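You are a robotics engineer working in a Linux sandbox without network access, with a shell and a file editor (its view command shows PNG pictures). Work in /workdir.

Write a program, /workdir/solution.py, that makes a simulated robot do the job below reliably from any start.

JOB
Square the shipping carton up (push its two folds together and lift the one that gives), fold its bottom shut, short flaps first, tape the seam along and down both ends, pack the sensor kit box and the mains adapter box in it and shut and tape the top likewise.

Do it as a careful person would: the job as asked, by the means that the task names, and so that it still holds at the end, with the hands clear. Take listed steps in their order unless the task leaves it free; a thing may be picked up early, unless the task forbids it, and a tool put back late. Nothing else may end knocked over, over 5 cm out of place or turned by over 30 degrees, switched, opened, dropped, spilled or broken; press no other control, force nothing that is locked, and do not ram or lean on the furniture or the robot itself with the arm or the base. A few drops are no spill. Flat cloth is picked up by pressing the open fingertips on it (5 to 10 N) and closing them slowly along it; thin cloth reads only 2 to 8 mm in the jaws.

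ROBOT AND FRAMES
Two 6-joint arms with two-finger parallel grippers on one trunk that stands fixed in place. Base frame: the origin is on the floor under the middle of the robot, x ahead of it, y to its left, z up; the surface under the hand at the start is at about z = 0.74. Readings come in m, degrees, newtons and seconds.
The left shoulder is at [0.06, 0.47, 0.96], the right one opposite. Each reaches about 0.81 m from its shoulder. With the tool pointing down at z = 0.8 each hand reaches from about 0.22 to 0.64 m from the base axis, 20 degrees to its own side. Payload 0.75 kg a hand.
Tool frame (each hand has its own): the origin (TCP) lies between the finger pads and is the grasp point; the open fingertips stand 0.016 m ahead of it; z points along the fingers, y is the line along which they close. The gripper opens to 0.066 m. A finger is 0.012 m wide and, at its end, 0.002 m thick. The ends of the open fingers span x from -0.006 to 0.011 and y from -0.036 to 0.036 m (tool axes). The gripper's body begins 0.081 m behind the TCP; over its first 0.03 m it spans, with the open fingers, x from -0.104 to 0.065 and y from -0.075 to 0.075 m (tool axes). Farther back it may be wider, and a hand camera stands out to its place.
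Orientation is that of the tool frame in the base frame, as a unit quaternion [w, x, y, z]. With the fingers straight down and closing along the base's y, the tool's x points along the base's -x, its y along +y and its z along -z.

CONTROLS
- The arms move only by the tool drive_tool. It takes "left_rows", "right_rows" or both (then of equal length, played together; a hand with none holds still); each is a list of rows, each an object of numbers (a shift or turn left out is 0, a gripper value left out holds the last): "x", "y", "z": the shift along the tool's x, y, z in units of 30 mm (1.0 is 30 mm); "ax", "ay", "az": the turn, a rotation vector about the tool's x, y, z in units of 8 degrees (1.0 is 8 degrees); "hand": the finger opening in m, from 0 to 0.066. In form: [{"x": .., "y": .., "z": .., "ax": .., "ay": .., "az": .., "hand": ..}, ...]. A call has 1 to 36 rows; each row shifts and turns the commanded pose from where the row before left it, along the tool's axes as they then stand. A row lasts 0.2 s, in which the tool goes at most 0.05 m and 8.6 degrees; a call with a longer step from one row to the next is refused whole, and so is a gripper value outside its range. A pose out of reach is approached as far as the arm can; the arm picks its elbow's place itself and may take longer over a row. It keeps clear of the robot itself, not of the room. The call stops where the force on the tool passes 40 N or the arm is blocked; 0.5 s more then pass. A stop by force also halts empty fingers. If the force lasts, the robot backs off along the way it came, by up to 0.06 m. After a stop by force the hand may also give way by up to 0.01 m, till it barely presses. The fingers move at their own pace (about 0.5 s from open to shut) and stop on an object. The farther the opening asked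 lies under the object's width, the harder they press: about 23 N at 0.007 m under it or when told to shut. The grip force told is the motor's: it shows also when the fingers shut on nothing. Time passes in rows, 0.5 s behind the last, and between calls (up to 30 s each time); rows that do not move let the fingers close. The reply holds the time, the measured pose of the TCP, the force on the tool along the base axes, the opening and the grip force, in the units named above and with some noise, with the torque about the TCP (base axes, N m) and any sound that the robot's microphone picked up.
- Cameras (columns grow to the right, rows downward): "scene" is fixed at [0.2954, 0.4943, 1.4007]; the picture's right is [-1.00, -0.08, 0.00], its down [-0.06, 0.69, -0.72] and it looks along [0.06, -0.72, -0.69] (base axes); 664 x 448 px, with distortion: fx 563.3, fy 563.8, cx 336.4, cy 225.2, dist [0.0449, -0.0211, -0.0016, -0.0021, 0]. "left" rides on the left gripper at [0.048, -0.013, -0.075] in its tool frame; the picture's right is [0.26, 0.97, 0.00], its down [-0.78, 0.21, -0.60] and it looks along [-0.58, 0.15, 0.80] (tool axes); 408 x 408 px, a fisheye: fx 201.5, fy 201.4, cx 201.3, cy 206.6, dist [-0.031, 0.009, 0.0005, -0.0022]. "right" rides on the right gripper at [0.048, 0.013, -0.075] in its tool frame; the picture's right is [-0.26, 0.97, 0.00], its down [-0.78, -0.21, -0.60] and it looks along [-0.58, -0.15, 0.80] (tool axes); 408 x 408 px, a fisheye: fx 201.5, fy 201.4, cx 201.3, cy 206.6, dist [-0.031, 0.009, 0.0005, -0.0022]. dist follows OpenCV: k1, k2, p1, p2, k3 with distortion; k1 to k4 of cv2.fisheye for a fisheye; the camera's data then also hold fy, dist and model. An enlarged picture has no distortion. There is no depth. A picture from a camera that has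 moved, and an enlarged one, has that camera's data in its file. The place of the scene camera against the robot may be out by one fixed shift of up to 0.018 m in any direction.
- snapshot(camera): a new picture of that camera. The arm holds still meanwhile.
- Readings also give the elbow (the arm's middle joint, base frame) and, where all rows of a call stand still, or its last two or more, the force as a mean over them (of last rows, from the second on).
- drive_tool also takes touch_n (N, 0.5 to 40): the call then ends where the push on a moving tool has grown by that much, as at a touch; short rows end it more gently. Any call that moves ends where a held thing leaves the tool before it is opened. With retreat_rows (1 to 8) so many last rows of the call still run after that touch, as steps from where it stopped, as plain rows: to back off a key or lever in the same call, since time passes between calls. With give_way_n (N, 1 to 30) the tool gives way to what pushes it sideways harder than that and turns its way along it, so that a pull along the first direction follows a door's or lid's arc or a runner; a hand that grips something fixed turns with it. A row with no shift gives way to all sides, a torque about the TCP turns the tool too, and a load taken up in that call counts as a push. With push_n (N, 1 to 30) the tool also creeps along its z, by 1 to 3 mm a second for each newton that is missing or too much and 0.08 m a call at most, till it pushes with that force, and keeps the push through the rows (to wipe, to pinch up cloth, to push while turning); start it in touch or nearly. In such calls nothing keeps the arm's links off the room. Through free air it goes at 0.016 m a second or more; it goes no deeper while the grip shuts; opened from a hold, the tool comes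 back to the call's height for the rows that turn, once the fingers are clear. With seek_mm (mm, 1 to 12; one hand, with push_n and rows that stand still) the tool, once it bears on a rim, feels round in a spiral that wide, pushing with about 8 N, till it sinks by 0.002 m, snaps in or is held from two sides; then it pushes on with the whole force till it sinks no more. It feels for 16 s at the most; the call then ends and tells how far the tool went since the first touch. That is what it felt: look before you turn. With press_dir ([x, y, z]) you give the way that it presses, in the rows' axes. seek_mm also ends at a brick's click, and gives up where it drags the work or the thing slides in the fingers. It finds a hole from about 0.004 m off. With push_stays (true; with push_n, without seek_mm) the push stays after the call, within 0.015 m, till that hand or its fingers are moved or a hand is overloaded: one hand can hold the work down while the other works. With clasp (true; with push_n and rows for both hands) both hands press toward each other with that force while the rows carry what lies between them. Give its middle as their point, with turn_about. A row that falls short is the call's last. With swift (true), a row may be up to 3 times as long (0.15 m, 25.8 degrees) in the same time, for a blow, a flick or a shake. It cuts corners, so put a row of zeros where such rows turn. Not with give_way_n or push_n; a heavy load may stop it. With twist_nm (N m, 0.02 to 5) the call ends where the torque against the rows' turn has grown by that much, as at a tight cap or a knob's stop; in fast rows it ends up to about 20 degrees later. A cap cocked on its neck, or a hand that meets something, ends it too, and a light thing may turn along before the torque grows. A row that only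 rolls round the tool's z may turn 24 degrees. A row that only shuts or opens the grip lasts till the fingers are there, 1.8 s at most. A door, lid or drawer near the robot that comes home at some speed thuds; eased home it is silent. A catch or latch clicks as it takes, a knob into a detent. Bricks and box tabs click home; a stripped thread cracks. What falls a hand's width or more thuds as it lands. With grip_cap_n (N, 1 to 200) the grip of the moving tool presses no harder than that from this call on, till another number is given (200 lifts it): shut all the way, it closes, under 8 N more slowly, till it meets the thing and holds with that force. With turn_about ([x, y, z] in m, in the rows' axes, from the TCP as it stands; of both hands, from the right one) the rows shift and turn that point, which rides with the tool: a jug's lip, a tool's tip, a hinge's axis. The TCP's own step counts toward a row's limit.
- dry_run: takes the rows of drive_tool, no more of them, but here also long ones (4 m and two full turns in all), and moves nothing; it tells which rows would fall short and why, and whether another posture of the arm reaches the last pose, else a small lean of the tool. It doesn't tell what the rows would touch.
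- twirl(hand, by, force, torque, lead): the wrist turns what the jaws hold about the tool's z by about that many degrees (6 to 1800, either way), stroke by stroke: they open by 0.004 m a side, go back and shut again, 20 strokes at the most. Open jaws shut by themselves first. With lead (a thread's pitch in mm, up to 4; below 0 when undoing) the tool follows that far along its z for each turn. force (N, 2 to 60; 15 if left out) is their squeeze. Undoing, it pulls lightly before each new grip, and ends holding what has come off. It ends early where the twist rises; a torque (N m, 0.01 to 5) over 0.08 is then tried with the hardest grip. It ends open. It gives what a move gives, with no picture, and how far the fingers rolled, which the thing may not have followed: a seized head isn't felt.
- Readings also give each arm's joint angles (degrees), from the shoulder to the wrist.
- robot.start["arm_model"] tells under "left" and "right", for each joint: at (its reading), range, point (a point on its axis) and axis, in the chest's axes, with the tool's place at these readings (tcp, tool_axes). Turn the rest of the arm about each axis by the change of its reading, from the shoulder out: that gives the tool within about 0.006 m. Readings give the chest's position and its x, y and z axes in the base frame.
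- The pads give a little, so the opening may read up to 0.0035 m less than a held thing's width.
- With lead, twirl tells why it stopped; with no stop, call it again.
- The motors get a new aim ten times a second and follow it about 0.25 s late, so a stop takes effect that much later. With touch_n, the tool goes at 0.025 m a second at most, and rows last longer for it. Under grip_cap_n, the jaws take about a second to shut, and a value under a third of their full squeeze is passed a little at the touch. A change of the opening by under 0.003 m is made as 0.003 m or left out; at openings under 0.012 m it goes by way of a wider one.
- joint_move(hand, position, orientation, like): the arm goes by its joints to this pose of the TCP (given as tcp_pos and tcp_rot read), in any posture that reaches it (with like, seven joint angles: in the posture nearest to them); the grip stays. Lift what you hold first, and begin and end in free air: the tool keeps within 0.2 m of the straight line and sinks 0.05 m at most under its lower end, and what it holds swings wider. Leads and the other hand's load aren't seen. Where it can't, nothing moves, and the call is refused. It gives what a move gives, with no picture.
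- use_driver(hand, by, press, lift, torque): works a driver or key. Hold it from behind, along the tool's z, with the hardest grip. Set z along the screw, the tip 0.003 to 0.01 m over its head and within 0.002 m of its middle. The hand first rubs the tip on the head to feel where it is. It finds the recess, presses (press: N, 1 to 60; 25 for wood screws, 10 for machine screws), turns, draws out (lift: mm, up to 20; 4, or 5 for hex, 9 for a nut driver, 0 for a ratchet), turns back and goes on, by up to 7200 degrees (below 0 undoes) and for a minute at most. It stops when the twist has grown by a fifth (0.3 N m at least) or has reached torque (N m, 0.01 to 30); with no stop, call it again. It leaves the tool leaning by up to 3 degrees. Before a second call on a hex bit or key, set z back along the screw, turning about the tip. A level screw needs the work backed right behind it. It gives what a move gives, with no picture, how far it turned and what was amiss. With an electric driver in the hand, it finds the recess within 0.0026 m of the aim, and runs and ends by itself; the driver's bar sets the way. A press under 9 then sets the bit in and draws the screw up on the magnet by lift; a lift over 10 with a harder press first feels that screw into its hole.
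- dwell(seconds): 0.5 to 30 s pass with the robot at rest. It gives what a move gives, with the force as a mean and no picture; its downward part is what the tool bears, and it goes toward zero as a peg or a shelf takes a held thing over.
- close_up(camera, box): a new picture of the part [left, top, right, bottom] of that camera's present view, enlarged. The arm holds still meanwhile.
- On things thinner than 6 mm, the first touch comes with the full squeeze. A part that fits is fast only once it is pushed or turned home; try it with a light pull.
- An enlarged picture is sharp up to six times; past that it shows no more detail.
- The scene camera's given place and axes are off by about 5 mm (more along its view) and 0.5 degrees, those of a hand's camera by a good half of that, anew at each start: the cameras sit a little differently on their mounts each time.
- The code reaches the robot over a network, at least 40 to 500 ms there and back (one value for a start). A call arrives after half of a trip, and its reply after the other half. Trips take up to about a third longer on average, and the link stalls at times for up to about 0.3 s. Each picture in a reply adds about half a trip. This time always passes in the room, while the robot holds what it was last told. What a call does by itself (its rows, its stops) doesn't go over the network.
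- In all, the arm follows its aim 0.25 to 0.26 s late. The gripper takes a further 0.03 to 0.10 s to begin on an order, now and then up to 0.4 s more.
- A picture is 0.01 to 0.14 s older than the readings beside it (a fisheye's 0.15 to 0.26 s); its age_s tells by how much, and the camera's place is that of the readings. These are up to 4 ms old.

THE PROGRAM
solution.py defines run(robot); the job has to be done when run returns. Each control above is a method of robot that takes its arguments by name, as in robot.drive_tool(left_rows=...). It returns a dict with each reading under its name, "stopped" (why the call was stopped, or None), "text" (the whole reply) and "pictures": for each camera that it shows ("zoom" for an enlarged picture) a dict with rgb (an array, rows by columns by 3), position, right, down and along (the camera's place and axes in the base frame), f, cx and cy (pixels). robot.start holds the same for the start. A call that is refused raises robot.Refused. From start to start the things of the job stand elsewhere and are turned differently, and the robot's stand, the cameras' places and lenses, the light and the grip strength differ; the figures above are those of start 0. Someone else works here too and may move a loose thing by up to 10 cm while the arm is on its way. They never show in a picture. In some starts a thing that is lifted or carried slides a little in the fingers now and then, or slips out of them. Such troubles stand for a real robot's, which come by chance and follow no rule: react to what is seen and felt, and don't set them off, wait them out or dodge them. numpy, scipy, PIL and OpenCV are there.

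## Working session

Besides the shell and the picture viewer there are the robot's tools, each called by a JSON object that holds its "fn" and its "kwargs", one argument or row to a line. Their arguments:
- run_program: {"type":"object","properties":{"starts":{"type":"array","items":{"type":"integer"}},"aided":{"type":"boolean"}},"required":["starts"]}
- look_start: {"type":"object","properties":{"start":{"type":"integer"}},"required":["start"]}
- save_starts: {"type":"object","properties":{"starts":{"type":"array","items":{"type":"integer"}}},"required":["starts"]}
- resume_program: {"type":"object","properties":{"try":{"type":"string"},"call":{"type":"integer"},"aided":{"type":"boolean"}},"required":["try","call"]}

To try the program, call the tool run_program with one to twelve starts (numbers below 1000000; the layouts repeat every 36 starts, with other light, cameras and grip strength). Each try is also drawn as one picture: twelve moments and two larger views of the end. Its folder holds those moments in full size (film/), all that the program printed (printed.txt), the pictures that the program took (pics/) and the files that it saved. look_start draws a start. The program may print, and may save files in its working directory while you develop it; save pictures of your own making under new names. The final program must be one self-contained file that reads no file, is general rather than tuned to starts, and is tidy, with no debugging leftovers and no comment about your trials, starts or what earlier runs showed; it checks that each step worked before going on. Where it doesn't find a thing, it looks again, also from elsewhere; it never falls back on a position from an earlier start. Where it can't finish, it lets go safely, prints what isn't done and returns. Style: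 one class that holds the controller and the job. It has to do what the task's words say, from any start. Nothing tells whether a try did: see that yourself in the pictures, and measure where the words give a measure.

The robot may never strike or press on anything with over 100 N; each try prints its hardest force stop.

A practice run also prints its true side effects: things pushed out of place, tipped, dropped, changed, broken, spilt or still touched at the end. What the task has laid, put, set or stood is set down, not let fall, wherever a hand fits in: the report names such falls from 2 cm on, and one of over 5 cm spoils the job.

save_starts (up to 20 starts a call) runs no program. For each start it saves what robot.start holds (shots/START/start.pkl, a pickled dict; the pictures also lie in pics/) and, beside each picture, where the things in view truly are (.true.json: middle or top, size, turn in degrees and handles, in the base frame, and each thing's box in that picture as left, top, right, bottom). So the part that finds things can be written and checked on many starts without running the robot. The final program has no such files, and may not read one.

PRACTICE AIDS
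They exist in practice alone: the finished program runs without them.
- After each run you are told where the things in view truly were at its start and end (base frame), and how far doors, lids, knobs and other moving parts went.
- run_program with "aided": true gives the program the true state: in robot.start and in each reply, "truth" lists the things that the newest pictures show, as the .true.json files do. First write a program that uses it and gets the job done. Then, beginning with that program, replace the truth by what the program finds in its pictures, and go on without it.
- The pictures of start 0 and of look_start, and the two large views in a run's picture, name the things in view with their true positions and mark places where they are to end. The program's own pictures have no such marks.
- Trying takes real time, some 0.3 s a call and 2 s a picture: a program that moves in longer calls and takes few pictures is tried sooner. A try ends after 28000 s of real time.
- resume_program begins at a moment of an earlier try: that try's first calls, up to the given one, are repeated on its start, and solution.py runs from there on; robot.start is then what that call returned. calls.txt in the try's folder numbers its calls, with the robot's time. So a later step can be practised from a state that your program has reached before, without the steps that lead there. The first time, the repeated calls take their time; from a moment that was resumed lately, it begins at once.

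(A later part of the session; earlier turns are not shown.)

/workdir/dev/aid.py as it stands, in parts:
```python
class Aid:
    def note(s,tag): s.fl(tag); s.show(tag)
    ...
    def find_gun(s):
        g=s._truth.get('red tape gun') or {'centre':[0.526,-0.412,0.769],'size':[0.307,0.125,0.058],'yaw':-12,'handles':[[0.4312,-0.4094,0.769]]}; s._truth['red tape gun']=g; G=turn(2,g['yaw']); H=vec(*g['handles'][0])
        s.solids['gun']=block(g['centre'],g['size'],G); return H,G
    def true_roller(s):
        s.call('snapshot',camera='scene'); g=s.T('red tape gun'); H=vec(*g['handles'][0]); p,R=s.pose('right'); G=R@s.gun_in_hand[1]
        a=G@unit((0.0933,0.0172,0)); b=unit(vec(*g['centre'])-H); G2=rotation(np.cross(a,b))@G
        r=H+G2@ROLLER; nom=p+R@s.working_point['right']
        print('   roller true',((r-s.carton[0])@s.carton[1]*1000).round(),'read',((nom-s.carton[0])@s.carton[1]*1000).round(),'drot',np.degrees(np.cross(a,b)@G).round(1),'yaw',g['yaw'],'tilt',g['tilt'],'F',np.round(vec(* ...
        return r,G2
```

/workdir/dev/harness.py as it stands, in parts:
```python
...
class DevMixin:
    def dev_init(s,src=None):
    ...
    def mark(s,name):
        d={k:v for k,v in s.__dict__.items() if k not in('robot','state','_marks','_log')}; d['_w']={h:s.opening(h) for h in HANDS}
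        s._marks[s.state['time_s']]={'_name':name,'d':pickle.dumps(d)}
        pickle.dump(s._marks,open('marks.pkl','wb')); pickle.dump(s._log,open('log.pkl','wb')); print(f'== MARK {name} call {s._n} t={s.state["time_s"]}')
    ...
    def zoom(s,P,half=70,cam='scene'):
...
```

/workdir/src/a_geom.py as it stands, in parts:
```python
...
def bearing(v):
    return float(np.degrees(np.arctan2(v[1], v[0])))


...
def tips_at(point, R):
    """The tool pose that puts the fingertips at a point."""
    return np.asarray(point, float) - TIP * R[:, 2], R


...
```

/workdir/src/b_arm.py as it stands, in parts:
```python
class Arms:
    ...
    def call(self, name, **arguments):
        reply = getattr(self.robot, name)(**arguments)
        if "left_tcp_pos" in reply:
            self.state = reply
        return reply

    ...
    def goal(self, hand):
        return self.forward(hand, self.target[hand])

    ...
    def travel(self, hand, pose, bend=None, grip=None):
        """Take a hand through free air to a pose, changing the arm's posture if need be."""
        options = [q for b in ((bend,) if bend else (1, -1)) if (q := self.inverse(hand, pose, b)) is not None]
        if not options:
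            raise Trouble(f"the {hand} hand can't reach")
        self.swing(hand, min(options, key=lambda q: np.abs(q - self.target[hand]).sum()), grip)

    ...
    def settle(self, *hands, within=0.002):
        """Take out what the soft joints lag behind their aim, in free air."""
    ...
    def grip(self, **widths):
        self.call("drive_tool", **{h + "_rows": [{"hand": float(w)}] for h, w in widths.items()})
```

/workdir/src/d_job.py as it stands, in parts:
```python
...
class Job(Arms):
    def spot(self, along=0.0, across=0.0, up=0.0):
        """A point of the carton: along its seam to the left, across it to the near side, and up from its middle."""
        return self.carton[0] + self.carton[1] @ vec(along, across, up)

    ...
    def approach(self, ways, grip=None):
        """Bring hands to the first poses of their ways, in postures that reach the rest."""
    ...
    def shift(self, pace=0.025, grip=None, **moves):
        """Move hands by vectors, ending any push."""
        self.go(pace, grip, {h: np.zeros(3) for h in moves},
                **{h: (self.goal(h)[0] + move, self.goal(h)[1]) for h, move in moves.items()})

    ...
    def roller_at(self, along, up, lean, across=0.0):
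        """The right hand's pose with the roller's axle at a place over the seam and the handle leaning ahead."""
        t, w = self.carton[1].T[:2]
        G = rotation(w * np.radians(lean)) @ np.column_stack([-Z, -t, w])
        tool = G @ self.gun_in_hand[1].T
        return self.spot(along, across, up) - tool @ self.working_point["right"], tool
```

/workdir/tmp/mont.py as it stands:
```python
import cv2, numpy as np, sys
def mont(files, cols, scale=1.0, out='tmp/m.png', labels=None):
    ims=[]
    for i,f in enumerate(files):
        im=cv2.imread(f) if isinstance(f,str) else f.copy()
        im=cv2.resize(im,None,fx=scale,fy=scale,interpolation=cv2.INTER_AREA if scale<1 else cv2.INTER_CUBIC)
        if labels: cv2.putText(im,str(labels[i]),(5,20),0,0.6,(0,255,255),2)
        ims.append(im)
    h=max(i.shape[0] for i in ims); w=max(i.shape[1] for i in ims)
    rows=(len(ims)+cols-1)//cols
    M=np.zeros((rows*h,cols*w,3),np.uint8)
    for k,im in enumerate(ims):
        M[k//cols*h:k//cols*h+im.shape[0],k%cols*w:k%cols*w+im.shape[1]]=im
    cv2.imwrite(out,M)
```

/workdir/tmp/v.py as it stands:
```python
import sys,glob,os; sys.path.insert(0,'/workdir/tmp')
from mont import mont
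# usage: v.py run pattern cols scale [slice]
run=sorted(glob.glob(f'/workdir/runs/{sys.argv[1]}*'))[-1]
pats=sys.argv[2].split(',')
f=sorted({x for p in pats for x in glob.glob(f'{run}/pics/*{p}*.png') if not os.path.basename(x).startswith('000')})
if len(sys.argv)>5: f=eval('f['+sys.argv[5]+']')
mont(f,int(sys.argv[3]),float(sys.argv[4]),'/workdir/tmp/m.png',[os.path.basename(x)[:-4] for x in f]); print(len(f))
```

{"fn": "resume_program", "kwargs": {
  "try": "041_start9",
  "call": 127,
  "aided": true
}}

```text
start 9: the program ran to its end; ended at 290 s after 28 calls; force stops 0; side effects: pk carton back bottom is still touched; pk carton front bottom is still touched; pk gun is still touched; picture: runs/042_start9/film.png
truly, at the start (base frame, m): sensor kit box middle [0.631, 0.087, 0.76], turned 86.0 degrees; shipping carton inside top [0.406, -0.058, 0.818], turned -90.0 degrees; mains adapter box middle [0.5, 0.184, 0.76], turned 149.0 degrees; shipping carton back bottom flap middle [0.36, -0.208, 0.751], turned to 0.0 degrees (shut 90.0, open 0.0); shipping carton left bottom flap middle [0.366, -0.028, 0.748], turned to 0.0 degrees (shut 90.0, open 0.0); shipping carton front bottom flap middle [0.361, -0.058, 0.742], turned to 0.0 degrees (shut 90.0, open 0.0); blue patch lead middle [0.363, 0.322, 0.743]; shipping carton right bottom flap middle [0.364, -0.238, 0.744], turned to -0.0 degrees (shut 90.0, open 0.0); shipping carton back wall middle [0.449, -0.209, 0.751], turned to 178.0 degrees (shut 90.0, open 0.0); shipping carton left wall middle [0.45, -0.029, 0.748], turned to 2.0 degrees (shut 90.0, open 0.0); blue patch plug middle [0.472, 0.298, 0.746], turned -90.0 degrees; shipping carton right wall middle [0.449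, -0.239, 0.744], turned to 2.0 degrees (shut 90.0, open 0.0); blue patch plug middle [0.472, 0.346, 0.746], turned -90.0 degrees; shipping carton left top flap middle [0.535, -0.029, 0.748], turned to 0.0 degrees (shut 90.0, open 0.0); shipping carton back top flap middle [0.538, -0.209, 0.751], turned to 0.0 degrees (shut 90.0, open 0.0); shipping carton front top flap middle [0.539, -0.059, 0.742], turned to 0.0 degrees (shut 90.0, open 0.0)
truly, at the end (base frame, m): shipping carton middle [0.339, -0.166, 0.866], turned -53.0 degrees; sensor kit box middle [0.646, 0.088, 0.76], turned 95.0 degrees; shipping carton inside top [0.4, -0.12, 0.911], turned -53.0 degrees; mains adapter box middle [0.523, 0.164, 0.76], turned 153.0 degrees; shipping carton back bottom flap middle [0.429, -0.093, 0.917], turned to 90.8 degrees (shut 90.0, open 0.0); shipping carton left bottom flap middle [0.359, -0.061, 0.905], turned to 102.7 degrees (shut 90.0, open 0.0); shipping carton front bottom flap middle [0.37, -0.143, 0.917], turned to 90.8 degrees (shut 90.0, open 0.0); red tape gun middle [0.468, -0.23, 1.063], turned -66.0 degrees; shipping carton back wall middle [0.459, -0.07, 0.866], turned to 88.3 degrees (shut 90.0, open 0.0); shipping carton right bottom flap middle [0.44, -0.174, 0.905], turned to 102.7 degrees (shut 90.0, open 0.0); shipping carton left wall middle [0.335, -0.032, 0.866], turned to 91.7 degrees (shut 90.0, open 0.0); shipping carton right wall middle [0.463, -0.203, 0.866], turned to 91.7 degrees (shut 90.0, open 0.0); shipping carton front top flap middle [0.34, -0.165, 0.778], turned to 1.3 degrees (shut 90.0, open 0.0); shipping carton right top flap middle [0.463, -0.203, 0.782], turned to 0.4 degrees (shut 90.0, open 0.0); carton leaflet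 middle [0.808, -0.044, 0.873], turned -84.0 degrees; blue patch plug middle [0.472, 0.298, 0.746], turned -90.0 degrees
truly, parts that move: shipping carton back bottom flap turns from 90 (shut) to 0 (open) degrees: 0 at the start, 0 to 90.8 on the way, 90.8 at the end; shipping carton left bottom flap turns from 90 (shut) to 0 (open) degrees: 0 at the start, 0 to 102.7 on the way, 102.7 at the end; shipping carton front bottom flap turns from 90 (shut) to 0 (open) degrees: 0 at the start, 0 to 90.8 on the way, 90.8 at the end; shipping carton right bottom flap turns from 90 (shut) to 0 (open) degrees: -0 at the start, -0 to 102.7 on the way, 102.7 at the end; shipping carton back wall turns from 90 (shut) to 0 (open) degrees: 178 at the start, 88.2 to 178 on the way, 88.3 at the end; shipping carton left wall turns from 90 (shut) to 0 (open) degrees: 2 at the start, 2 to 91.8 on the way, 91.7 at the end; shipping carton right wall turns from 90 (shut) to 0 (open) degrees: 2 at the start, 2 to 91.8 on the way, 91.7 at the end; shipping carton left top flap turns from 90 (shut) to 0 (open) degrees: 0 at the start, 0 to 0 on the way, 0 at the end
restored ready 257.8 259.5
-0.135 0.002 -20 (0, 0)   roller true [-139.   -0.    2.] read [-135.    6.   -4.] drot [-0.3  1.5  0.6] yaw 121.0 tilt 92 F [-3. -6. -4.] w 0.0217
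-0.1205 0.002 -20 (1, 0)   roller true [-122.   -2.    3.] read [-118.    5.   -3.] drot [-0.3  1.8  0.8] yaw 121.0 tilt 92 F [-7. -6. -4.] w 0.0217
  !![132] heard: rip
-0.1205 0.002 -20 (4, 0)   roller true [-122.    1.    1.] read [-111.    7.   -1.] drot [-0.2  1.3  3.1] yaw 122.0 tilt 92 F [-9. -4. -6.] w 0.022
[134]  wall 92 bot L103 R103 F91 B91 top L0 R0 F1 B1 c=[ 0.4   -0.118  0.866] yaw=-53 tilt=90
  !![136] heard: rip
-0.1205 0.025 -20 (4, 0)   roller true [-121.    0.   20.] read [-107.   10.   20.] drot [-0.5  2.5  4.1] yaw 122.0 tilt 92 F [-6. -1. -8.] w 0.0222
  !![138] heard: rip
-0.1205 0.05 -20 (4, 0)   roller true [-122.    1.   44.] read [-107.   10.   44.] drot [-0.4  2.3  4.4] yaw 123.0 tilt 91 F [-6. -1. -9.] w 0.0222
-0.117 0.061 -20 (3, -3)   roller true [-120.    7.   48.] read [-107.   13.   49.] drot [-0.3  1.5  4.2] yaw 125.0 tilt 91 F [-5. -1. -7.] w 0.0222
-0.106 0.0645 -18 (1, -5)   roller true [-122.    8.   47.] read [-107.   15.   48.] drot [-0.3  1.7  4.5] yaw 124.0 tilt 91 F [-5. -6. -4.] w 0.0222
-0.08 0.0645 -10 (1, -6)   roller true [-122.    9.   45.] read [-101.   16.   45.] drot [-0.4  2.1  6.5] yaw 91.0 tilt 91 F [-9. -7. -3.] w 0.0226
[148]  wall 92 bot L103 R103 F91 B91 top L0 R0 F1 B1 c=[ 0.4   -0.118  0.866] yaw=-53 tilt=90
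-0.04 0.0645 0 (1, -6)   roller true [-120.   17.   48.] read [-79.  20.  45.] drot [-0.1  0.6 11.7] yaw -66.0 tilt 84 F [-11.  -3.  -6.] w 0.0253
[153]  wall 92 bot L103 R103 F91 B91 top L0 R0 F1 B1 c=[ 0.399 -0.118  0.866] yaw=-53 tilt=90
== MARK half call 155 t=287.4
['red tape gun']
```

```bash
cd /workdir; python3 tmp/v.py 042 zoom,left 4 0.6
```

```text
8
```

View /workdir/tmp/m.png

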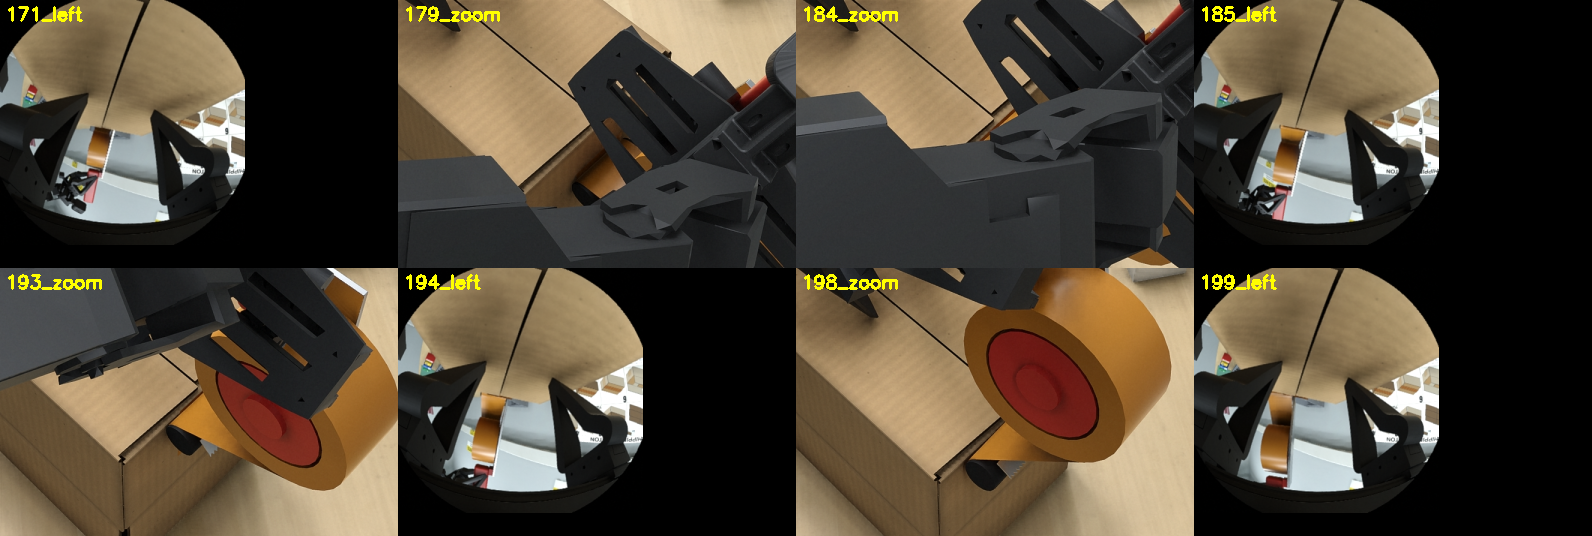

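```bash
cd /workdir; cat > solution.py <<'EOF'
for f in ('src/a_geom','src/b_arm','src/d_job','dev/harness','dev/aid'): exec(open(f'/workdir/{f}.py').read())
class D(Aid,DevMixin,Job): pass
def run(robot):
    d=D(robot); d.dev_init('041'); t,w=d.carton[1].T[:2]
    def to(s,u,lean,f,pace=0.006):
        d.go(pace,right=d.roller_at(s+0.004,u-0.004,lean,0.004),push={'right':f[0]*t+f[1]*Z}); print(s,u,lean,f,end=''); d.true_roller()
    to(-0.135,0.002,-20,(0,0)); to(-0.1205,0.002,-20,(2.5,0))
    to(-0.1205,0.05,-20,(2.5,3)); to(-0.1205,0.07,-20,(0.5,4)); d.zoom(d.spot(-0.11,0,0.05),50,'left')
    to(-0.10,0.072,-15,(3,1));  to(-0.095,0.0645,-10,(3,-5)); to(-0.07,0.0645,0,(3,-6)); d.fl(); d.zoom(d.spot(-0.09,0,0.05),50,'left')
    to(-0.04,0.0645,15,(3,-6)); d.fl(); d.zoom(d.spot(-0.09,0,0.03),70); d.zoom(d.spot(-0.05,0,0.05),70,'left'); d.mark('half')
    p,R=d.goal('left'); d.go(0.012,left=(p+Z*0.03,R),push={'left':0*Z}); d.fl('left up'); d.zoom(d.spot(-0.0,0,0.05),110); d.mark('leftup')
EOF
python3 dev/offline.py 041 ready 2>&1 | grep -v 'wall' | tail -2
```

```text
== MARK half call 149 t=272.80000000000007
== MARK leftup call 152 t=273.9000000000001
```

{"fn": "resume_program", "kwargs": {
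  "try": "041_start9",
  "call": 127,
  "aided": true
}}

```text
start 9: the program ran to its end; ended at 293 s after 28 calls; force stops 0; side effects: pk gun is still touched; picture: runs/043_start9/film.png
truly, at the start (base frame, m): sensor kit box middle [0.631, 0.087, 0.76], turned 86.0 degrees; shipping carton inside top [0.406, -0.058, 0.818], turned -90.0 degrees; mains adapter box middle [0.5, 0.184, 0.76], turned 149.0 degrees; shipping carton back bottom flap middle [0.36, -0.208, 0.751], turned to 0.0 degrees (shut 90.0, open 0.0); shipping carton left bottom flap middle [0.366, -0.028, 0.748], turned to 0.0 degrees (shut 90.0, open 0.0); shipping carton front bottom flap middle [0.361, -0.058, 0.742], turned to 0.0 degrees (shut 90.0, open 0.0); blue patch lead middle [0.363, 0.322, 0.743]; shipping carton right bottom flap middle [0.364, -0.238, 0.744], turned to -0.0 degrees (shut 90.0, open 0.0); shipping carton back wall middle [0.449, -0.209, 0.751], turned to 178.0 degrees (shut 90.0, open 0.0); shipping carton left wall middle [0.45, -0.029, 0.748], turned to 2.0 degrees (shut 90.0, open 0.0); blue patch plug middle [0.472, 0.298, 0.746], turned -90.0 degrees; shipping carton right wall middle [0.449, -0.239, 0.744], turned to 2.0 degrees (shut 90.0, open 0.0); blue patch plug middle [0.472, 0.346, 0.746], turned -90.0 degrees; shipping carton left top flap middle [0.535, -0.029, 0.748], turned to 0.0 degrees (shut 90.0, open 0.0); shipping carton back top flap middle [0.538, -0.209, 0.751], turned to 0.0 degrees (shut 90.0, open 0.0); shipping carton front top flap middle [0.539, -0.059, 0.742], turned to 0.0 degrees (shut 90.0, open 0.0)
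truly, at the end (base frame, m): shipping carton middle [0.34, -0.165, 0.866], turned -53.0 degrees; sensor kit box middle [0.646, 0.088, 0.76], turned 95.0 degrees; shipping carton inside top [0.402, -0.119, 0.911], turned -53.0 degrees; mains adapter box middle [0.523, 0.164, 0.76], turned 153.0 degrees; shipping carton back bottom flap middle [0.43, -0.092, 0.917], turned to 90.7 degrees (shut 90.0, open 0.0); shipping carton left bottom flap middle [0.359, -0.061, 0.905], turned to 102.7 degrees (shut 90.0, open 0.0); shipping carton front bottom flap middle [0.371, -0.142, 0.917], turned to 90.8 degrees (shut 90.0, open 0.0); red tape gun middle [0.417, -0.152, 1.079], turned -52.0 degrees; shipping carton right bottom flap middle [0.441, -0.174, 0.905], turned to 102.7 degrees (shut 90.0, open 0.0); shipping carton back wall middle [0.46, -0.069, 0.866], turned to 88.4 degrees (shut 90.0, open 0.0); shipping carton left wall middle [0.336, -0.032, 0.866], turned to 91.6 degrees (shut 90.0, open 0.0); shipping carton right wall middle [0.465, -0.203, 0.866], turned to 91.6 degrees (shut 90.0, open 0.0); shipping carton front top flap middle [0.341, -0.165, 0.778], turned to 0.6 degrees (shut 90.0, open 0.0); shipping carton right top flap middle [0.464, -0.203, 0.782], turned to 0.4 degrees (shut 90.0, open 0.0); carton leaflet middle [0.808, -0.044, 0.873], turned -84.0 degrees; blue patch plug middle [0.472, 0.298, 0.746], turned -90.0 degrees
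truly, parts that move: shipping carton back bottom flap turns from 90 (shut) to 0 (open) degrees: 0 at the start, 0 to 90.8 on the way, 90.7 at the end; shipping carton left bottom flap turns from 90 (shut) to 0 (open) degrees: 0 at the start, 0 to 102.7 on the way, 102.7 at the end; shipping carton front bottom flap turns from 90 (shut) to 0 (open) degrees: 0 at the start, 0 to 90.8 on the way, 90.8 at the end; shipping carton right bottom flap turns from 90 (shut) to 0 (open) degrees: -0 at the start, -0 to 102.7 on the way, 102.7 at the end; shipping carton back wall turns from 90 (shut) to 0 (open) degrees: 178 at the start, 88.3 to 178 on the way, 88.4 at the end; shipping carton left wall turns from 90 (shut) to 0 (open) degrees: 2 at the start, 2 to 91.7 on the way, 91.6 at the end; shipping carton right wall turns from 90 (shut) to 0 (open) degrees: 2 at the start, 2 to 91.7 on the way, 91.6 at the end; shipping carton left top flap turns from 90 (shut) to 0 (open) degrees: 0 at the start, 0 to 0 on the way, 0 at the end
restored ready 257.8 259.5
-0.135 0.002 -20 (0, 0)   roller true [-136.   -5.    4.] read [-134.    3.   -3.] drot [-0.4  1.9  0.1] yaw 121.0 tilt 92 F [-5. -5. -5.] w 0.0217
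  !![130] heard: rip
-0.1205 0.002 -20 (2.5, 0)   roller true [-122.   -2.    6.] read [-115.    4.    1.] drot [-0.3  1.4  1.4] yaw 122.0 tilt 92 F [-8. -7. -3.] w 0.0217
  !![132] heard: rip, rip
-0.1205 0.05 -20 (2.5, 3)   roller true [-114.   -6.   61.] read [-103.    1.   60.] drot [-0.3  1.6  3. ] yaw 121.0 tilt 92 F [-3. -1. -6.] w 0.0219
-0.1205 0.07 -20 (0.5, 4)   roller true [-113.   -7.   79.] read [-102.   -0.   77.] drot [-0.4  1.9  3. ] yaw 120.0 tilt 92 F [-0. -2. -9.] w 0.0219
-0.1 0.072 -15 (3, 1)   roller true [-75.  -2.  80.] read [-68.   4.  77.] drot [-0.3  1.4  2. ] yaw 123.0 tilt 92 F [-4. -6. -4.] w 0.0219
-0.095 0.0645 -10 (3, -5)   roller true [-72.   6.  65.] read [-66.  11.  61.] drot [-0.2  1.3  1.4] yaw 127.0 tilt 90 F [-2. -6.  2.] w 0.0217
  !![142] heard: rip, rip
-0.07 0.0645 0 (3, -6)   roller true [-46.   9.  65.] read [-39.  12.  61.] drot [-0.2  1.   1.9] yaw 133.0 tilt 90 F [-1. -4.  2.] w 0.0217
[144]  wall 92 bot L103 R103 F91 B91 top L0 R0 F1 B1 c=[ 0.4   -0.118  0.866] yaw=-53 tilt=90
  !![147] heard: rip, rip
-0.04 0.0645 15 (3, -6)   roller true [-16.   6.  65.] read [-8.  9. 60.] drot [-0.1  0.5  1.8] yaw -51.0 tilt 91 F [-4.  5.  1.] w 0.0217
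[149]  wall 92 bot L103 R103 F91 B91 top L0 R0 F1 B1 c=[ 0.4   -0.118  0.866] yaw=-53 tilt=90
== MARK half call 152 t=286.8
[154] left up wall 92 bot L103 R103 F91 B91 top L0 R0 F1 B1 c=[ 0.4   -0.118  0.866] yaw=-53 tilt=90
== MARK leftup call 155 t=291.7
```

```bash
cd /workdir; python3 tmp/v.py 043 zoom 3 0.7
```

```text
5
```

View /workdir/tmp/m.png

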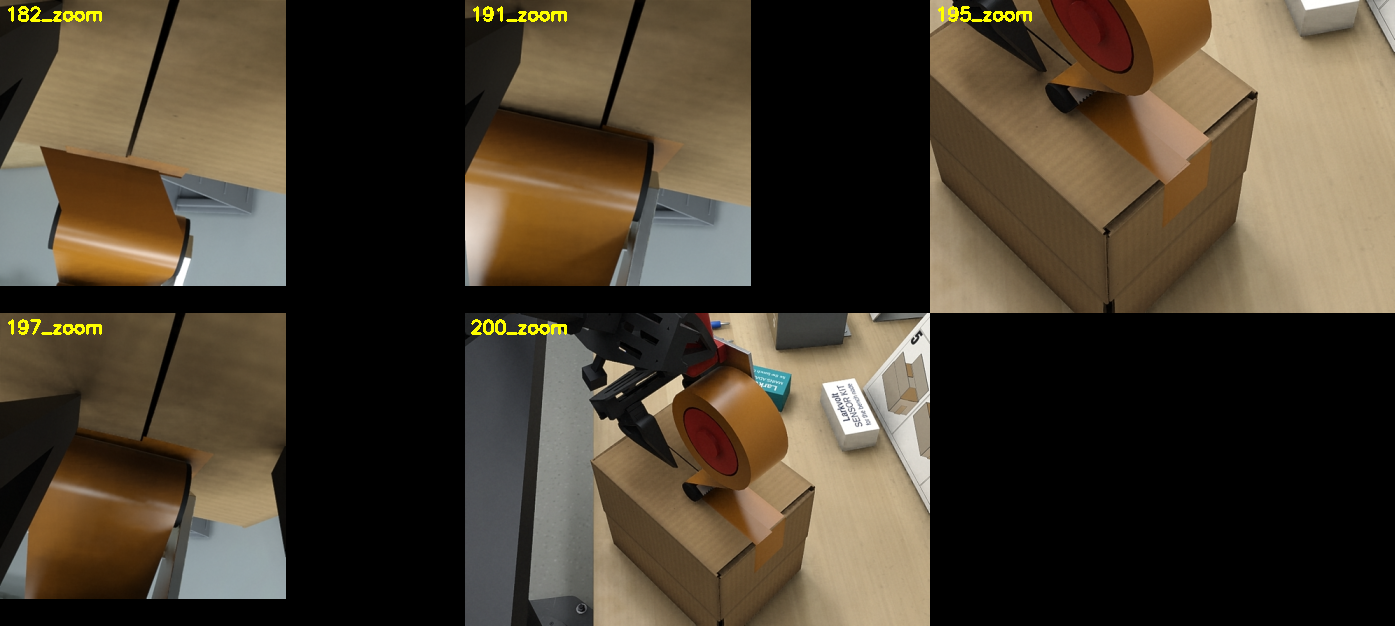

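```bash
cd /workdir; cat > solution.py <<'EOF'
for f in ('src/a_geom','src/b_arm','src/d_job','dev/harness','dev/aid'): exec(open(f'/workdir/{f}.py').read())
class D(Aid,DevMixin,Job): pass
def run(robot):
    d=D(robot); d.dev_init('043'); t,w=d.carton[1].T[:2]
    def to(s,u,lean,f,pace=0.006):
        d.go(pace,right=d.roller_at(s+0.003,u-0.004,lean,0.002),push={'right':f[0]*t+f[1]*Z}); print(s,u,lean,f,end=''); d.true_roller()
    RL=aim(bearing(-t)-48,45)
    d.go(0.015,left=[tips_at(d.spot(0.07,-0.03,0.085),d.goal('left')[1]),tips_at(d.spot(0.055,-0.052,0.075),RL)],grip={'left':0}); d.settle('left')
    d.go(0.008,left=tips_at(d.spot(0.055,-0.052,0.052),RL),push={'left':-8*Z}); d.note('side')
    to(0.03,0.0645,20,(0.5,-5)); to(0.07,0.0645,28,(0.5,-5)); to(0.10,0.0645,38,(0.5,-4)); to(0.115,0.06,45,(0,-2)); to(0.121,0.05,50,(-1,-1)); d.fl(); d.zoom(d.spot(0.08,0,0.05),80)
    to(0.1205,0.03,52,(-2.5,-1)); to(0.1205,0.0,52,(-2.5,-1)); d.fl(); d.mark('down')
    for l in (42,34,26,18,10):
        b=max(0,0.0287*np.cos(np.radians(90-l-119))-0.0125)
        to(0.1205+b,0.0,l,(-3,0)); 
    d.fl(); d.zoom(d.spot(0.1,0,0.03),80); d.mark('cut')
    to(0.15,-0.01,10,(0,0)); to(0.18,0.0,15,(0,0)); d.fl(); d.zoom(d.spot(0.1,0,0.03),100); d.mark('off')
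EOF
python3 dev/offline.py 043 leftup 2>&1 | grep -v 'wall' | tail -3
```

```text
0.15 -0.01 10 (0, 0)   roller true [-18.   6.  65.] read [165.  -4.   6.] drot [ 0.3 -1.4  4.3] yaw -52.0 tilt 91 F [0. 0. 0.] w 0.0217
0.18 0.0 15 (0, 0)   roller true [-18.   6.  65.] read [193.  -2.  15.] drot [ 0.2 -1.3 -1. ] yaw -52.0 tilt 91 F [0. 0. 0.] w 0.0217
== MARK off call 195 t=326.4999999999999
```

{"fn": "resume_program", "kwargs": {
  "try": "043_start9",
  "call": 155,
  "aided": true
}}

```text
start 9: the program ran to its end; ended at 350 s after 40 calls; force stops 0; side effects: pk carton back bottom is still touched; pk gun is still touched; picture: runs/044_start9/film.png
truly, at the start (base frame, m): sensor kit box middle [0.631, 0.087, 0.76], turned 86.0 degrees; shipping carton inside top [0.406, -0.058, 0.818], turned -90.0 degrees; mains adapter box middle [0.5, 0.184, 0.76], turned 149.0 degrees; shipping carton back bottom flap middle [0.36, -0.208, 0.751], turned to 0.0 degrees (shut 90.0, open 0.0); shipping carton left bottom flap middle [0.366, -0.028, 0.748], turned to 0.0 degrees (shut 90.0, open 0.0); shipping carton front bottom flap middle [0.361, -0.058, 0.742], turned to 0.0 degrees (shut 90.0, open 0.0); blue patch lead middle [0.363, 0.322, 0.743]; shipping carton right bottom flap middle [0.364, -0.238, 0.744], turned to -0.0 degrees (shut 90.0, open 0.0); shipping carton back wall middle [0.449, -0.209, 0.751], turned to 178.0 degrees (shut 90.0, open 0.0); shipping carton left wall middle [0.45, -0.029, 0.748], turned to 2.0 degrees (shut 90.0, open 0.0); blue patch plug middle [0.472, 0.298, 0.746], turned -90.0 degrees; shipping carton right wall middle [0.449, -0.239, 0.744], turned to 2.0 degrees (shut 90.0, open 0.0); blue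 patch plug middle [0.472, 0.346, 0.746], turned -90.0 degrees; shipping carton left top flap middle [0.535, -0.029, 0.748], turned to 0.0 degrees (shut 90.0, open 0.0); shipping carton back top flap middle [0.538, -0.209, 0.751], turned to 0.0 degrees (shut 90.0, open 0.0); shipping carton front top flap middle [0.539, -0.059, 0.742], turned to 0.0 degrees (shut 90.0, open 0.0)
truly, at the end (base frame, m): shipping carton middle [0.341, -0.165, 0.866], turned -53.0 degrees; sensor kit box middle [0.646, 0.088, 0.76], turned 95.0 degrees; shipping carton inside top [0.402, -0.119, 0.911], turned -53.0 degrees; mains adapter box middle [0.523, 0.164, 0.76], turned 153.0 degrees; shipping carton left bottom flap middle [0.36, -0.061, 0.905], turned to 102.7 degrees (shut 90.0, open 0.0); shipping carton back bottom flap middle [0.431, -0.092, 0.917], turned to 90.8 degrees (shut 90.0, open 0.0); red tape gun middle [0.295, 0.016, 1.014], turned -53.0 degrees; shipping carton back wall middle [0.461, -0.069, 0.866], turned to 88.4 degrees (shut 90.0, open 0.0); shipping carton left wall middle [0.337, -0.031, 0.866], turned to 91.6 degrees (shut 90.0, open 0.0); shipping carton front bottom flap middle [0.372, -0.142, 0.917], turned to 90.7 degrees (shut 90.0, open 0.0); shipping carton right bottom flap middle [0.442, -0.173, 0.905], turned to 102.6 degrees (shut 90.0, open 0.0); shipping carton left top flap middle [0.337, -0.032, 0.781], turned to 0.0 degrees (shut 90.0, open 0.0); shipping carton right wall middle [0.465, -0.202, 0.866], turned to 91.6 degrees (shut 90.0, open 0.0); shipping carton front top flap middle [0.341, -0.165, 0.778], turned to -0.0 degrees (shut 90.0, open 0.0); shipping carton right top flap middle [0.465, -0.202, 0.782], turned to 0.4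 degrees (shut 90.0, open 0.0); blue patch plug middle [0.472, 0.298, 0.746], turned -90.0 degrees
truly, parts that move: shipping carton back bottom flap turns from 90 (shut) to 0 (open) degrees: 0 at the start, 0 to 90.8 on the way, 90.8 at the end; shipping carton left bottom flap turns from 90 (shut) to 0 (open) degrees: 0 at the start, 0 to 102.7 on the way, 102.7 at the end; shipping carton front bottom flap turns from 90 (shut) to 0 (open) degrees: 0 at the start, 0 to 90.8 on the way, 90.7 at the end; shipping carton right bottom flap turns from 90 (shut) to 0 (open) degrees: -0 at the start, -0 to 102.7 on the way, 102.6 at the end; shipping carton back wall turns from 90 (shut) to 0 (open) degrees: 178 at the start, 88.3 to 178 on the way, 88.4 at the end; shipping carton left wall turns from 90 (shut) to 0 (open) degrees: 2 at the start, 2 to 91.7 on the way, 91.6 at the end; shipping carton right wall turns from 90 (shut) to 0 (open) degrees: 2 at the start, 2 to 91.7 on the way, 91.6 at the end; shipping carton left top flap turns from 90 (shut) to 0 (open) degrees: 0 at the start, 0 to 0 on the way, 0 at the end
35.  3. 65.] read [41.  7. 59.] drot [-0.1  0.7  1.1] yaw -53.0 tilt 90 F [-5.  5. -0.] w 0.0217
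  !![163] heard: rip
0.07 0.0645 28 (0.5, -5)   roller true [76.  4. 65.] read [83.  8. 59.] drot [-0.2  0.9  1.5] yaw -53.0 tilt 90 F [-5.  4.  0.] w 0.0217
  !![165] heard: rip
0.1 0.0645 38 (0.5, -4)   roller true [116.   8.  58.] read [117.   8.  55.] drot [-0.   0.1  1.7] yaw -53.0 tilt 89 F [-4.  5. -3.] w 0.0217
0.115 0.06 45 (0, -2)   roller true [124.   9.  49.] read [128.  11.  43.] drot [-0.1  0.4  1.4] yaw -54.0 tilt 89 F [-8.  6. -6.] w 0.0217
0.121 0.05 50 (-1, -1)   roller true [121.   6.  43.] read [124.   9.  37.] drot [-0.1  0.5  1.1] yaw -55.0 tilt 88 F [-8.  6. -6.] w 0.0217
[171]  wall 92 bot L103 R103 F91 B91 top L0 R0 F1 B1 c=[ 0.4   -0.118  0.866] yaw=-53 tilt=90
0.1205 0.03 52 (-2.5, -1)   roller true [121.   6.  23.] read [122.   6.  18.] drot [ 0.  -0.1  0.6] yaw -55.0 tilt 88 F [ 2. -1. -2.] w 0.0217
0.1205 0.0 52 (-2.5, -1)   roller true [121.   5.  -8.] read [122.   8. -12.] drot [-0.1  0.7  0.4] yaw -55.0 tilt 88 F [ 3.  1. -2.] w 0.0217
[177]  wall 92 bot L103 R103 F91 B91 top L0 R0 F1 B1 c=[ 0.4   -0.118  0.866] yaw=-53 tilt=90
== MARK down call 177 t=326.1
  !![178] heard: snap
0.1205 0.0 42 (-3, 0)   roller true [120.   7.  -9.] read [120.   9. -13.] drot [-0.1  0.6 -0.2] yaw -55.0 tilt 88 F [12. -6. -6.] w 0.0219
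0.12102952734252499 0.0 34 (-3, 0)   roller true [125.   5.  -4.] read [123.   8.  -7.] drot [-0.1  0.6 -1. ] yaw -53.0 tilt 89 F [10. -4. -2.] w 0.0219
0.12446164372327502 0.0 26 (-3, 0)   roller true [131.   4.   1.] read [129.   7.  -3.] drot [-0.1  0.8 -1. ] yaw -52.0 tilt 90 F [11. -6. -0.] w 0.0219
0.1275733529337937 0.0 18 (-3, 0)   roller true [134.   2.   8.] read [134.   6.   2.] drot [-0.2  0.8 -0.9] yaw -50.0 tilt 90 F [10. -4.  1.] w 0.0219
0.13030408909381505 0.0 10 (-3, 0)   roller true [139.   0.  13.] read [140.   5.   8.] drot [-0.2  1.2 -0.8] yaw -43.0 tilt 91 F [ 9. -4.  2.] w 0.0219
[188]  wall 92 bot L103 R103 F91 B91 top L0 R0 F0 B1 c=[ 0.401 -0.117  0.866] yaw=-53 tilt=90
== MARK cut call 189 t=340.1
0.15 -0.01 10 (0, 0)   roller true [168.   4.  -3.] read [165.   6.  -8.] drot [-0.1  0.7 -1.7] yaw -44.0 tilt 91 F [-2.  4. -3.] w 0.0219
0.18 0.0 15 (0, 0)   roller true [189.   3.   0.] read [188.   9.  -5.] drot [-0.3  1.5 -1.2] yaw -53.0 tilt 90 F [-6.  6. -7.] w 0.0219
[194]  wall 92 bot L103 R103 F91 B91 top L0 R0 F-0 B1 c=[ 0.401 -0.116  0.866] yaw=-53 tilt=90
== MARK off call 195 t=347.5
```

```bash
cd /workdir; python3 tmp/v.py 044 zoom 3 0.7
```

```text
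4
```

View /workdir/tmp/m.png

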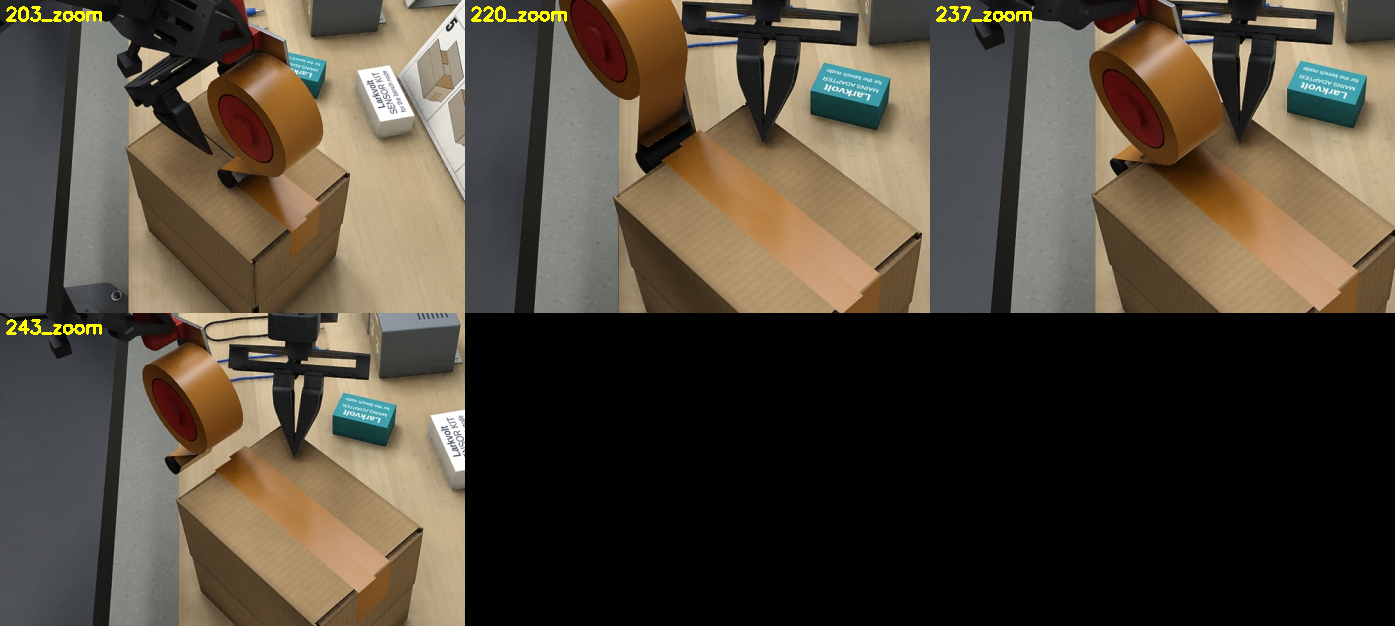

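```bash
cd /workdir; head -8 runs/044*/printed.txt | cut -c1-200; cat >> src/d_job.py <<'EOF'

    def return_gun(self):
        p, R = self.gun_home
        self.approach({"right": [(p + Z * 0.07, R), (p, R)]})
        self.go(0.008, right=(p + Z * 0.002, R), push={"right": -3 * Z})
        self.grip(right=0.06)
        self.load["right"], self.working_point["right"] = np.zeros((0, 4)), TIP * Z
        self.shift(0.012, right=Z * 0.08)
EOF
cat > solution.py <<'EOF'
for f in ('src/a_geom','src/b_arm','src/d_job','dev/harness','dev/aid'): exec(open(f'/workdir/{f}.py').read())
class D(Aid,DevMixin,Job): pass
def run(robot):
    d=D(robot); d.dev_init('044'); t,w=d.carton[1].T[:2]
    d.shift(left=Z*0.06+Y*0.05); d.travel('left',tips_at((0.35,0.25,1.05),aim(-60,60)))
    d.return_gun(); d.call('snapshot',camera='scene'); print(d.T('red tape gun')); d.find_gun(); d.travel('right',tips_at((0.35,-0.4,1.0),aim(20,70)))
    d.travel('left',tips_at(d.spot(0.2,-0.02,0.03),aim(bearing(-t)-20,45))); d.zoom(d.spot(0.1,0,0.02),90,'left'); d.zoom(d.spot(-0.1,0,0.02),50); d.fl(); d.mark('taped')
EOF
python3 dev/offline.py 044 off 2>&1 | grep -v 'wall' | tail -3
```

```text
restored leftup 291.7 292.7
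[160] side wall 92 bot L103 R103 F91 B91 top L0 R0 F2 B1 c=[ 0.399 -0.118  0.866] yaw=-53 tilt=90
[160] side l tip=[ 0.408 -0.044  0.924] dp=[-1. -2.  6.] dR=[-1. -0.  0.] F=[ 1. -0. 16.] w=0.0 q=[ 44.  39.  67.  47.  55. -79.]
[160] side r tip=[ 0.407 -0.115  1.115] dp=[-13.  11.   1.] dR=[ 4.  3. -1.] F=[-0. -2.  2.] w=0.0217 q=[ 54.  -4.  97. -31.  43.  28.]
  !![161] heard: rip, rip, rip
0.03 0.0645 20 (0.5, -5)   roller true [35.  3. 65.] read [41.  7. 59.] drot [-0.1  0.7  1.1] yaw -53.0 tilt 90 F [-5.  5. -0.] w 0.0217
  !![163] heard: rip
0.07 0.0645 28 (0.5, -5)   roller true [76.  4. 65.] read [83.  8. 59.] drot [-0.2  0.9  1.5] yaw -53.0 tilt 90 F [-5.  4.  0.] w 0.0217
restored off 347.5 347.5
{'name': 'red tape gun', 'centre': [0.295, 0.016, 1.014], 'size': [0.307, 0.125, 0.058], 'yaw': -53.0, 'tilt': 90, 'foot_top_z': [0.851, 1.178], 'handles': [[0.272, 0.046, 1.102]]}
== MARK taped call 209 t=374.6999999999999
```

{"fn": "resume_program", "kwargs": {
  "try": "044_start9",
  "call": 195,
  "aided": true
}}

```text
start 9: the program ran to its end; ended at 383 s after 15 calls; force stops 0; side effects: none; picture: runs/045_start9/film.png
truly, at the start (base frame, m): sensor kit box middle [0.631, 0.087, 0.76], turned 86.0 degrees; shipping carton inside top [0.406, -0.058, 0.818], turned -90.0 degrees; mains adapter box middle [0.5, 0.184, 0.76], turned 149.0 degrees; shipping carton back bottom flap middle [0.36, -0.208, 0.751], turned to 0.0 degrees (shut 90.0, open 0.0); shipping carton left bottom flap middle [0.366, -0.028, 0.748], turned to 0.0 degrees (shut 90.0, open 0.0); shipping carton front bottom flap middle [0.361, -0.058, 0.742], turned to 0.0 degrees (shut 90.0, open 0.0); blue patch lead middle [0.363, 0.322, 0.743]; shipping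 carton right bottom flap middle [0.364, -0.238, 0.744], turned to -0.0 degrees (shut 90.0, open 0.0); shipping carton back wall middle [0.449, -0.209, 0.751], turned to 178.0 degrees (shut 90.0, open 0.0); shipping carton left wall middle [0.45, -0.029, 0.748], turned to 2.0 degrees (shut 90.0, open 0.0); blue patch plug middle [0.472, 0.298, 0.746], turned -90.0 degrees; shipping carton right wall middle [0.449, -0.239, 0.744], turned to 2.0 degrees (shut 90.0, open 0.0); blue patch plug middle [0.472, 0.346, 0.746], turned -90.0 degrees; shipping carton left top flap middle [0.535, -0.029, 0.748], turned to 0.0 degrees (shut 90.0, open 0.0); shipping carton back top flap middle [0.538, -0.209, 0.751], turned to 0.0 degrees (shut 90.0, open 0.0); shipping carton front top flap middle [0.539, -0.059, 0.742], turned to 0.0 degrees (shut 90.0, open 0.0)
truly, at the end (base frame, m): shipping carton middle [0.342, -0.157, 0.866], turned -53.0 degrees; sensor kit box middle [0.646, 0.088, 0.76], turned 95.0 degrees; shipping carton inside top [0.403, -0.11, 0.911], turned -53.0 degrees; mains adapter box middle [0.523, 0.164, 0.76], turned 153.0 degrees; shipping carton left wall middle [0.337, -0.023, 0.866], turned to 91.6 degrees (shut 90.0, open 0.0); shipping carton left bottom flap middle [0.36, -0.052, 0.905], turned to 102.7 degrees (shut 90.0, open 0.0); shipping carton left top flap middle [0.337, -0.023, 0.782], turned to 0.0 degrees (shut 90.0, open 0.0); shipping carton back bottom flap middle [0.431, -0.083, 0.917], turned to 90.8 degrees (shut 90.0, open 0.0); shipping carton back wall middle [0.461, -0.06, 0.866], turned to 88.4 degrees (shut 90.0, open 0.0); shipping carton front bottom flap middle [0.372, -0.133, 0.917], turned to 90.7 degrees (shut 90.0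, open 0.0); shipping carton back top flap middle [0.461, -0.061, 0.778], turned to 1.5 degrees (shut 90.0, open 0.0); shipping carton front top flap middle [0.342, -0.157, 0.778], turned to -0.0 degrees (shut 90.0, open 0.0); shipping carton right bottom flap middle [0.443, -0.164, 0.905], turned to 102.3 degrees (shut 90.0, open 0.0); shipping carton right wall middle [0.466, -0.193, 0.866], turned to 91.6 degrees (shut 90.0, open 0.0); blue patch lead middle [0.363, 0.322, 0.743]; red tape gun middle [0.525, -0.413, 0.769], turned -12.0 degrees
truly, parts that move: shipping carton back bottom flap turns from 90 (shut) to 0 (open) degrees: 0 at the start, 0 to 90.8 on the way, 90.8 at the end; shipping carton left bottom flap turns from 90 (shut) to 0 (open) degrees: 0 at the start, 0 to 102.7 on the way, 102.7 at the end; shipping carton front bottom flap turns from 90 (shut) to 0 (open) degrees: 0 at the start, 0 to 90.8 on the way, 90.7 at the end; shipping carton right bottom flap turns from 90 (shut) to 0 (open) degrees: -0 at the start, -0 to 102.7 on the way, 102.3 at the end; shipping carton back wall turns from 90 (shut) to 0 (open) degrees: 178 at the start, 88.4 to 178 on the way, 88.4 at the end; shipping carton left wall turns from 90 (shut) to 0 (open) degrees: 2 at the start, 2 to 91.6 on the way, 91.6 at the end; shipping carton right wall turns from 90 (shut) to 0 (open) degrees: 2 at the start, 2 to 91.6 on the way, 91.6 at the end; shipping carton left top flap turns from 90 (shut) to 0 (open) degrees: 0 at the start, 0 to 0 on the way, 0 at the end
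restored off 347.5 349.2
{'name': 'red tape gun', 'centre': [0.525, -0.413, 0.769], 'size': [0.307, 0.125, 0.058], 'yaw': -12.0, 'tilt': 0, 'foot_top_z': [0.74, 0.798], 'handles': [[0.43, -0.41, 0.769]]}
[210]  wall 92 bot L103 R102 F91 B91 top L0 R0 F-0 B2 c=[ 0.402 -0.108  0.866] yaw=-53 tilt=90
== MARK taped call 210 t=380.4
```

```bash
cd /workdir; python3 tmp/v.py 045 zoom 2 0.9 -2:
```

```text
2
```

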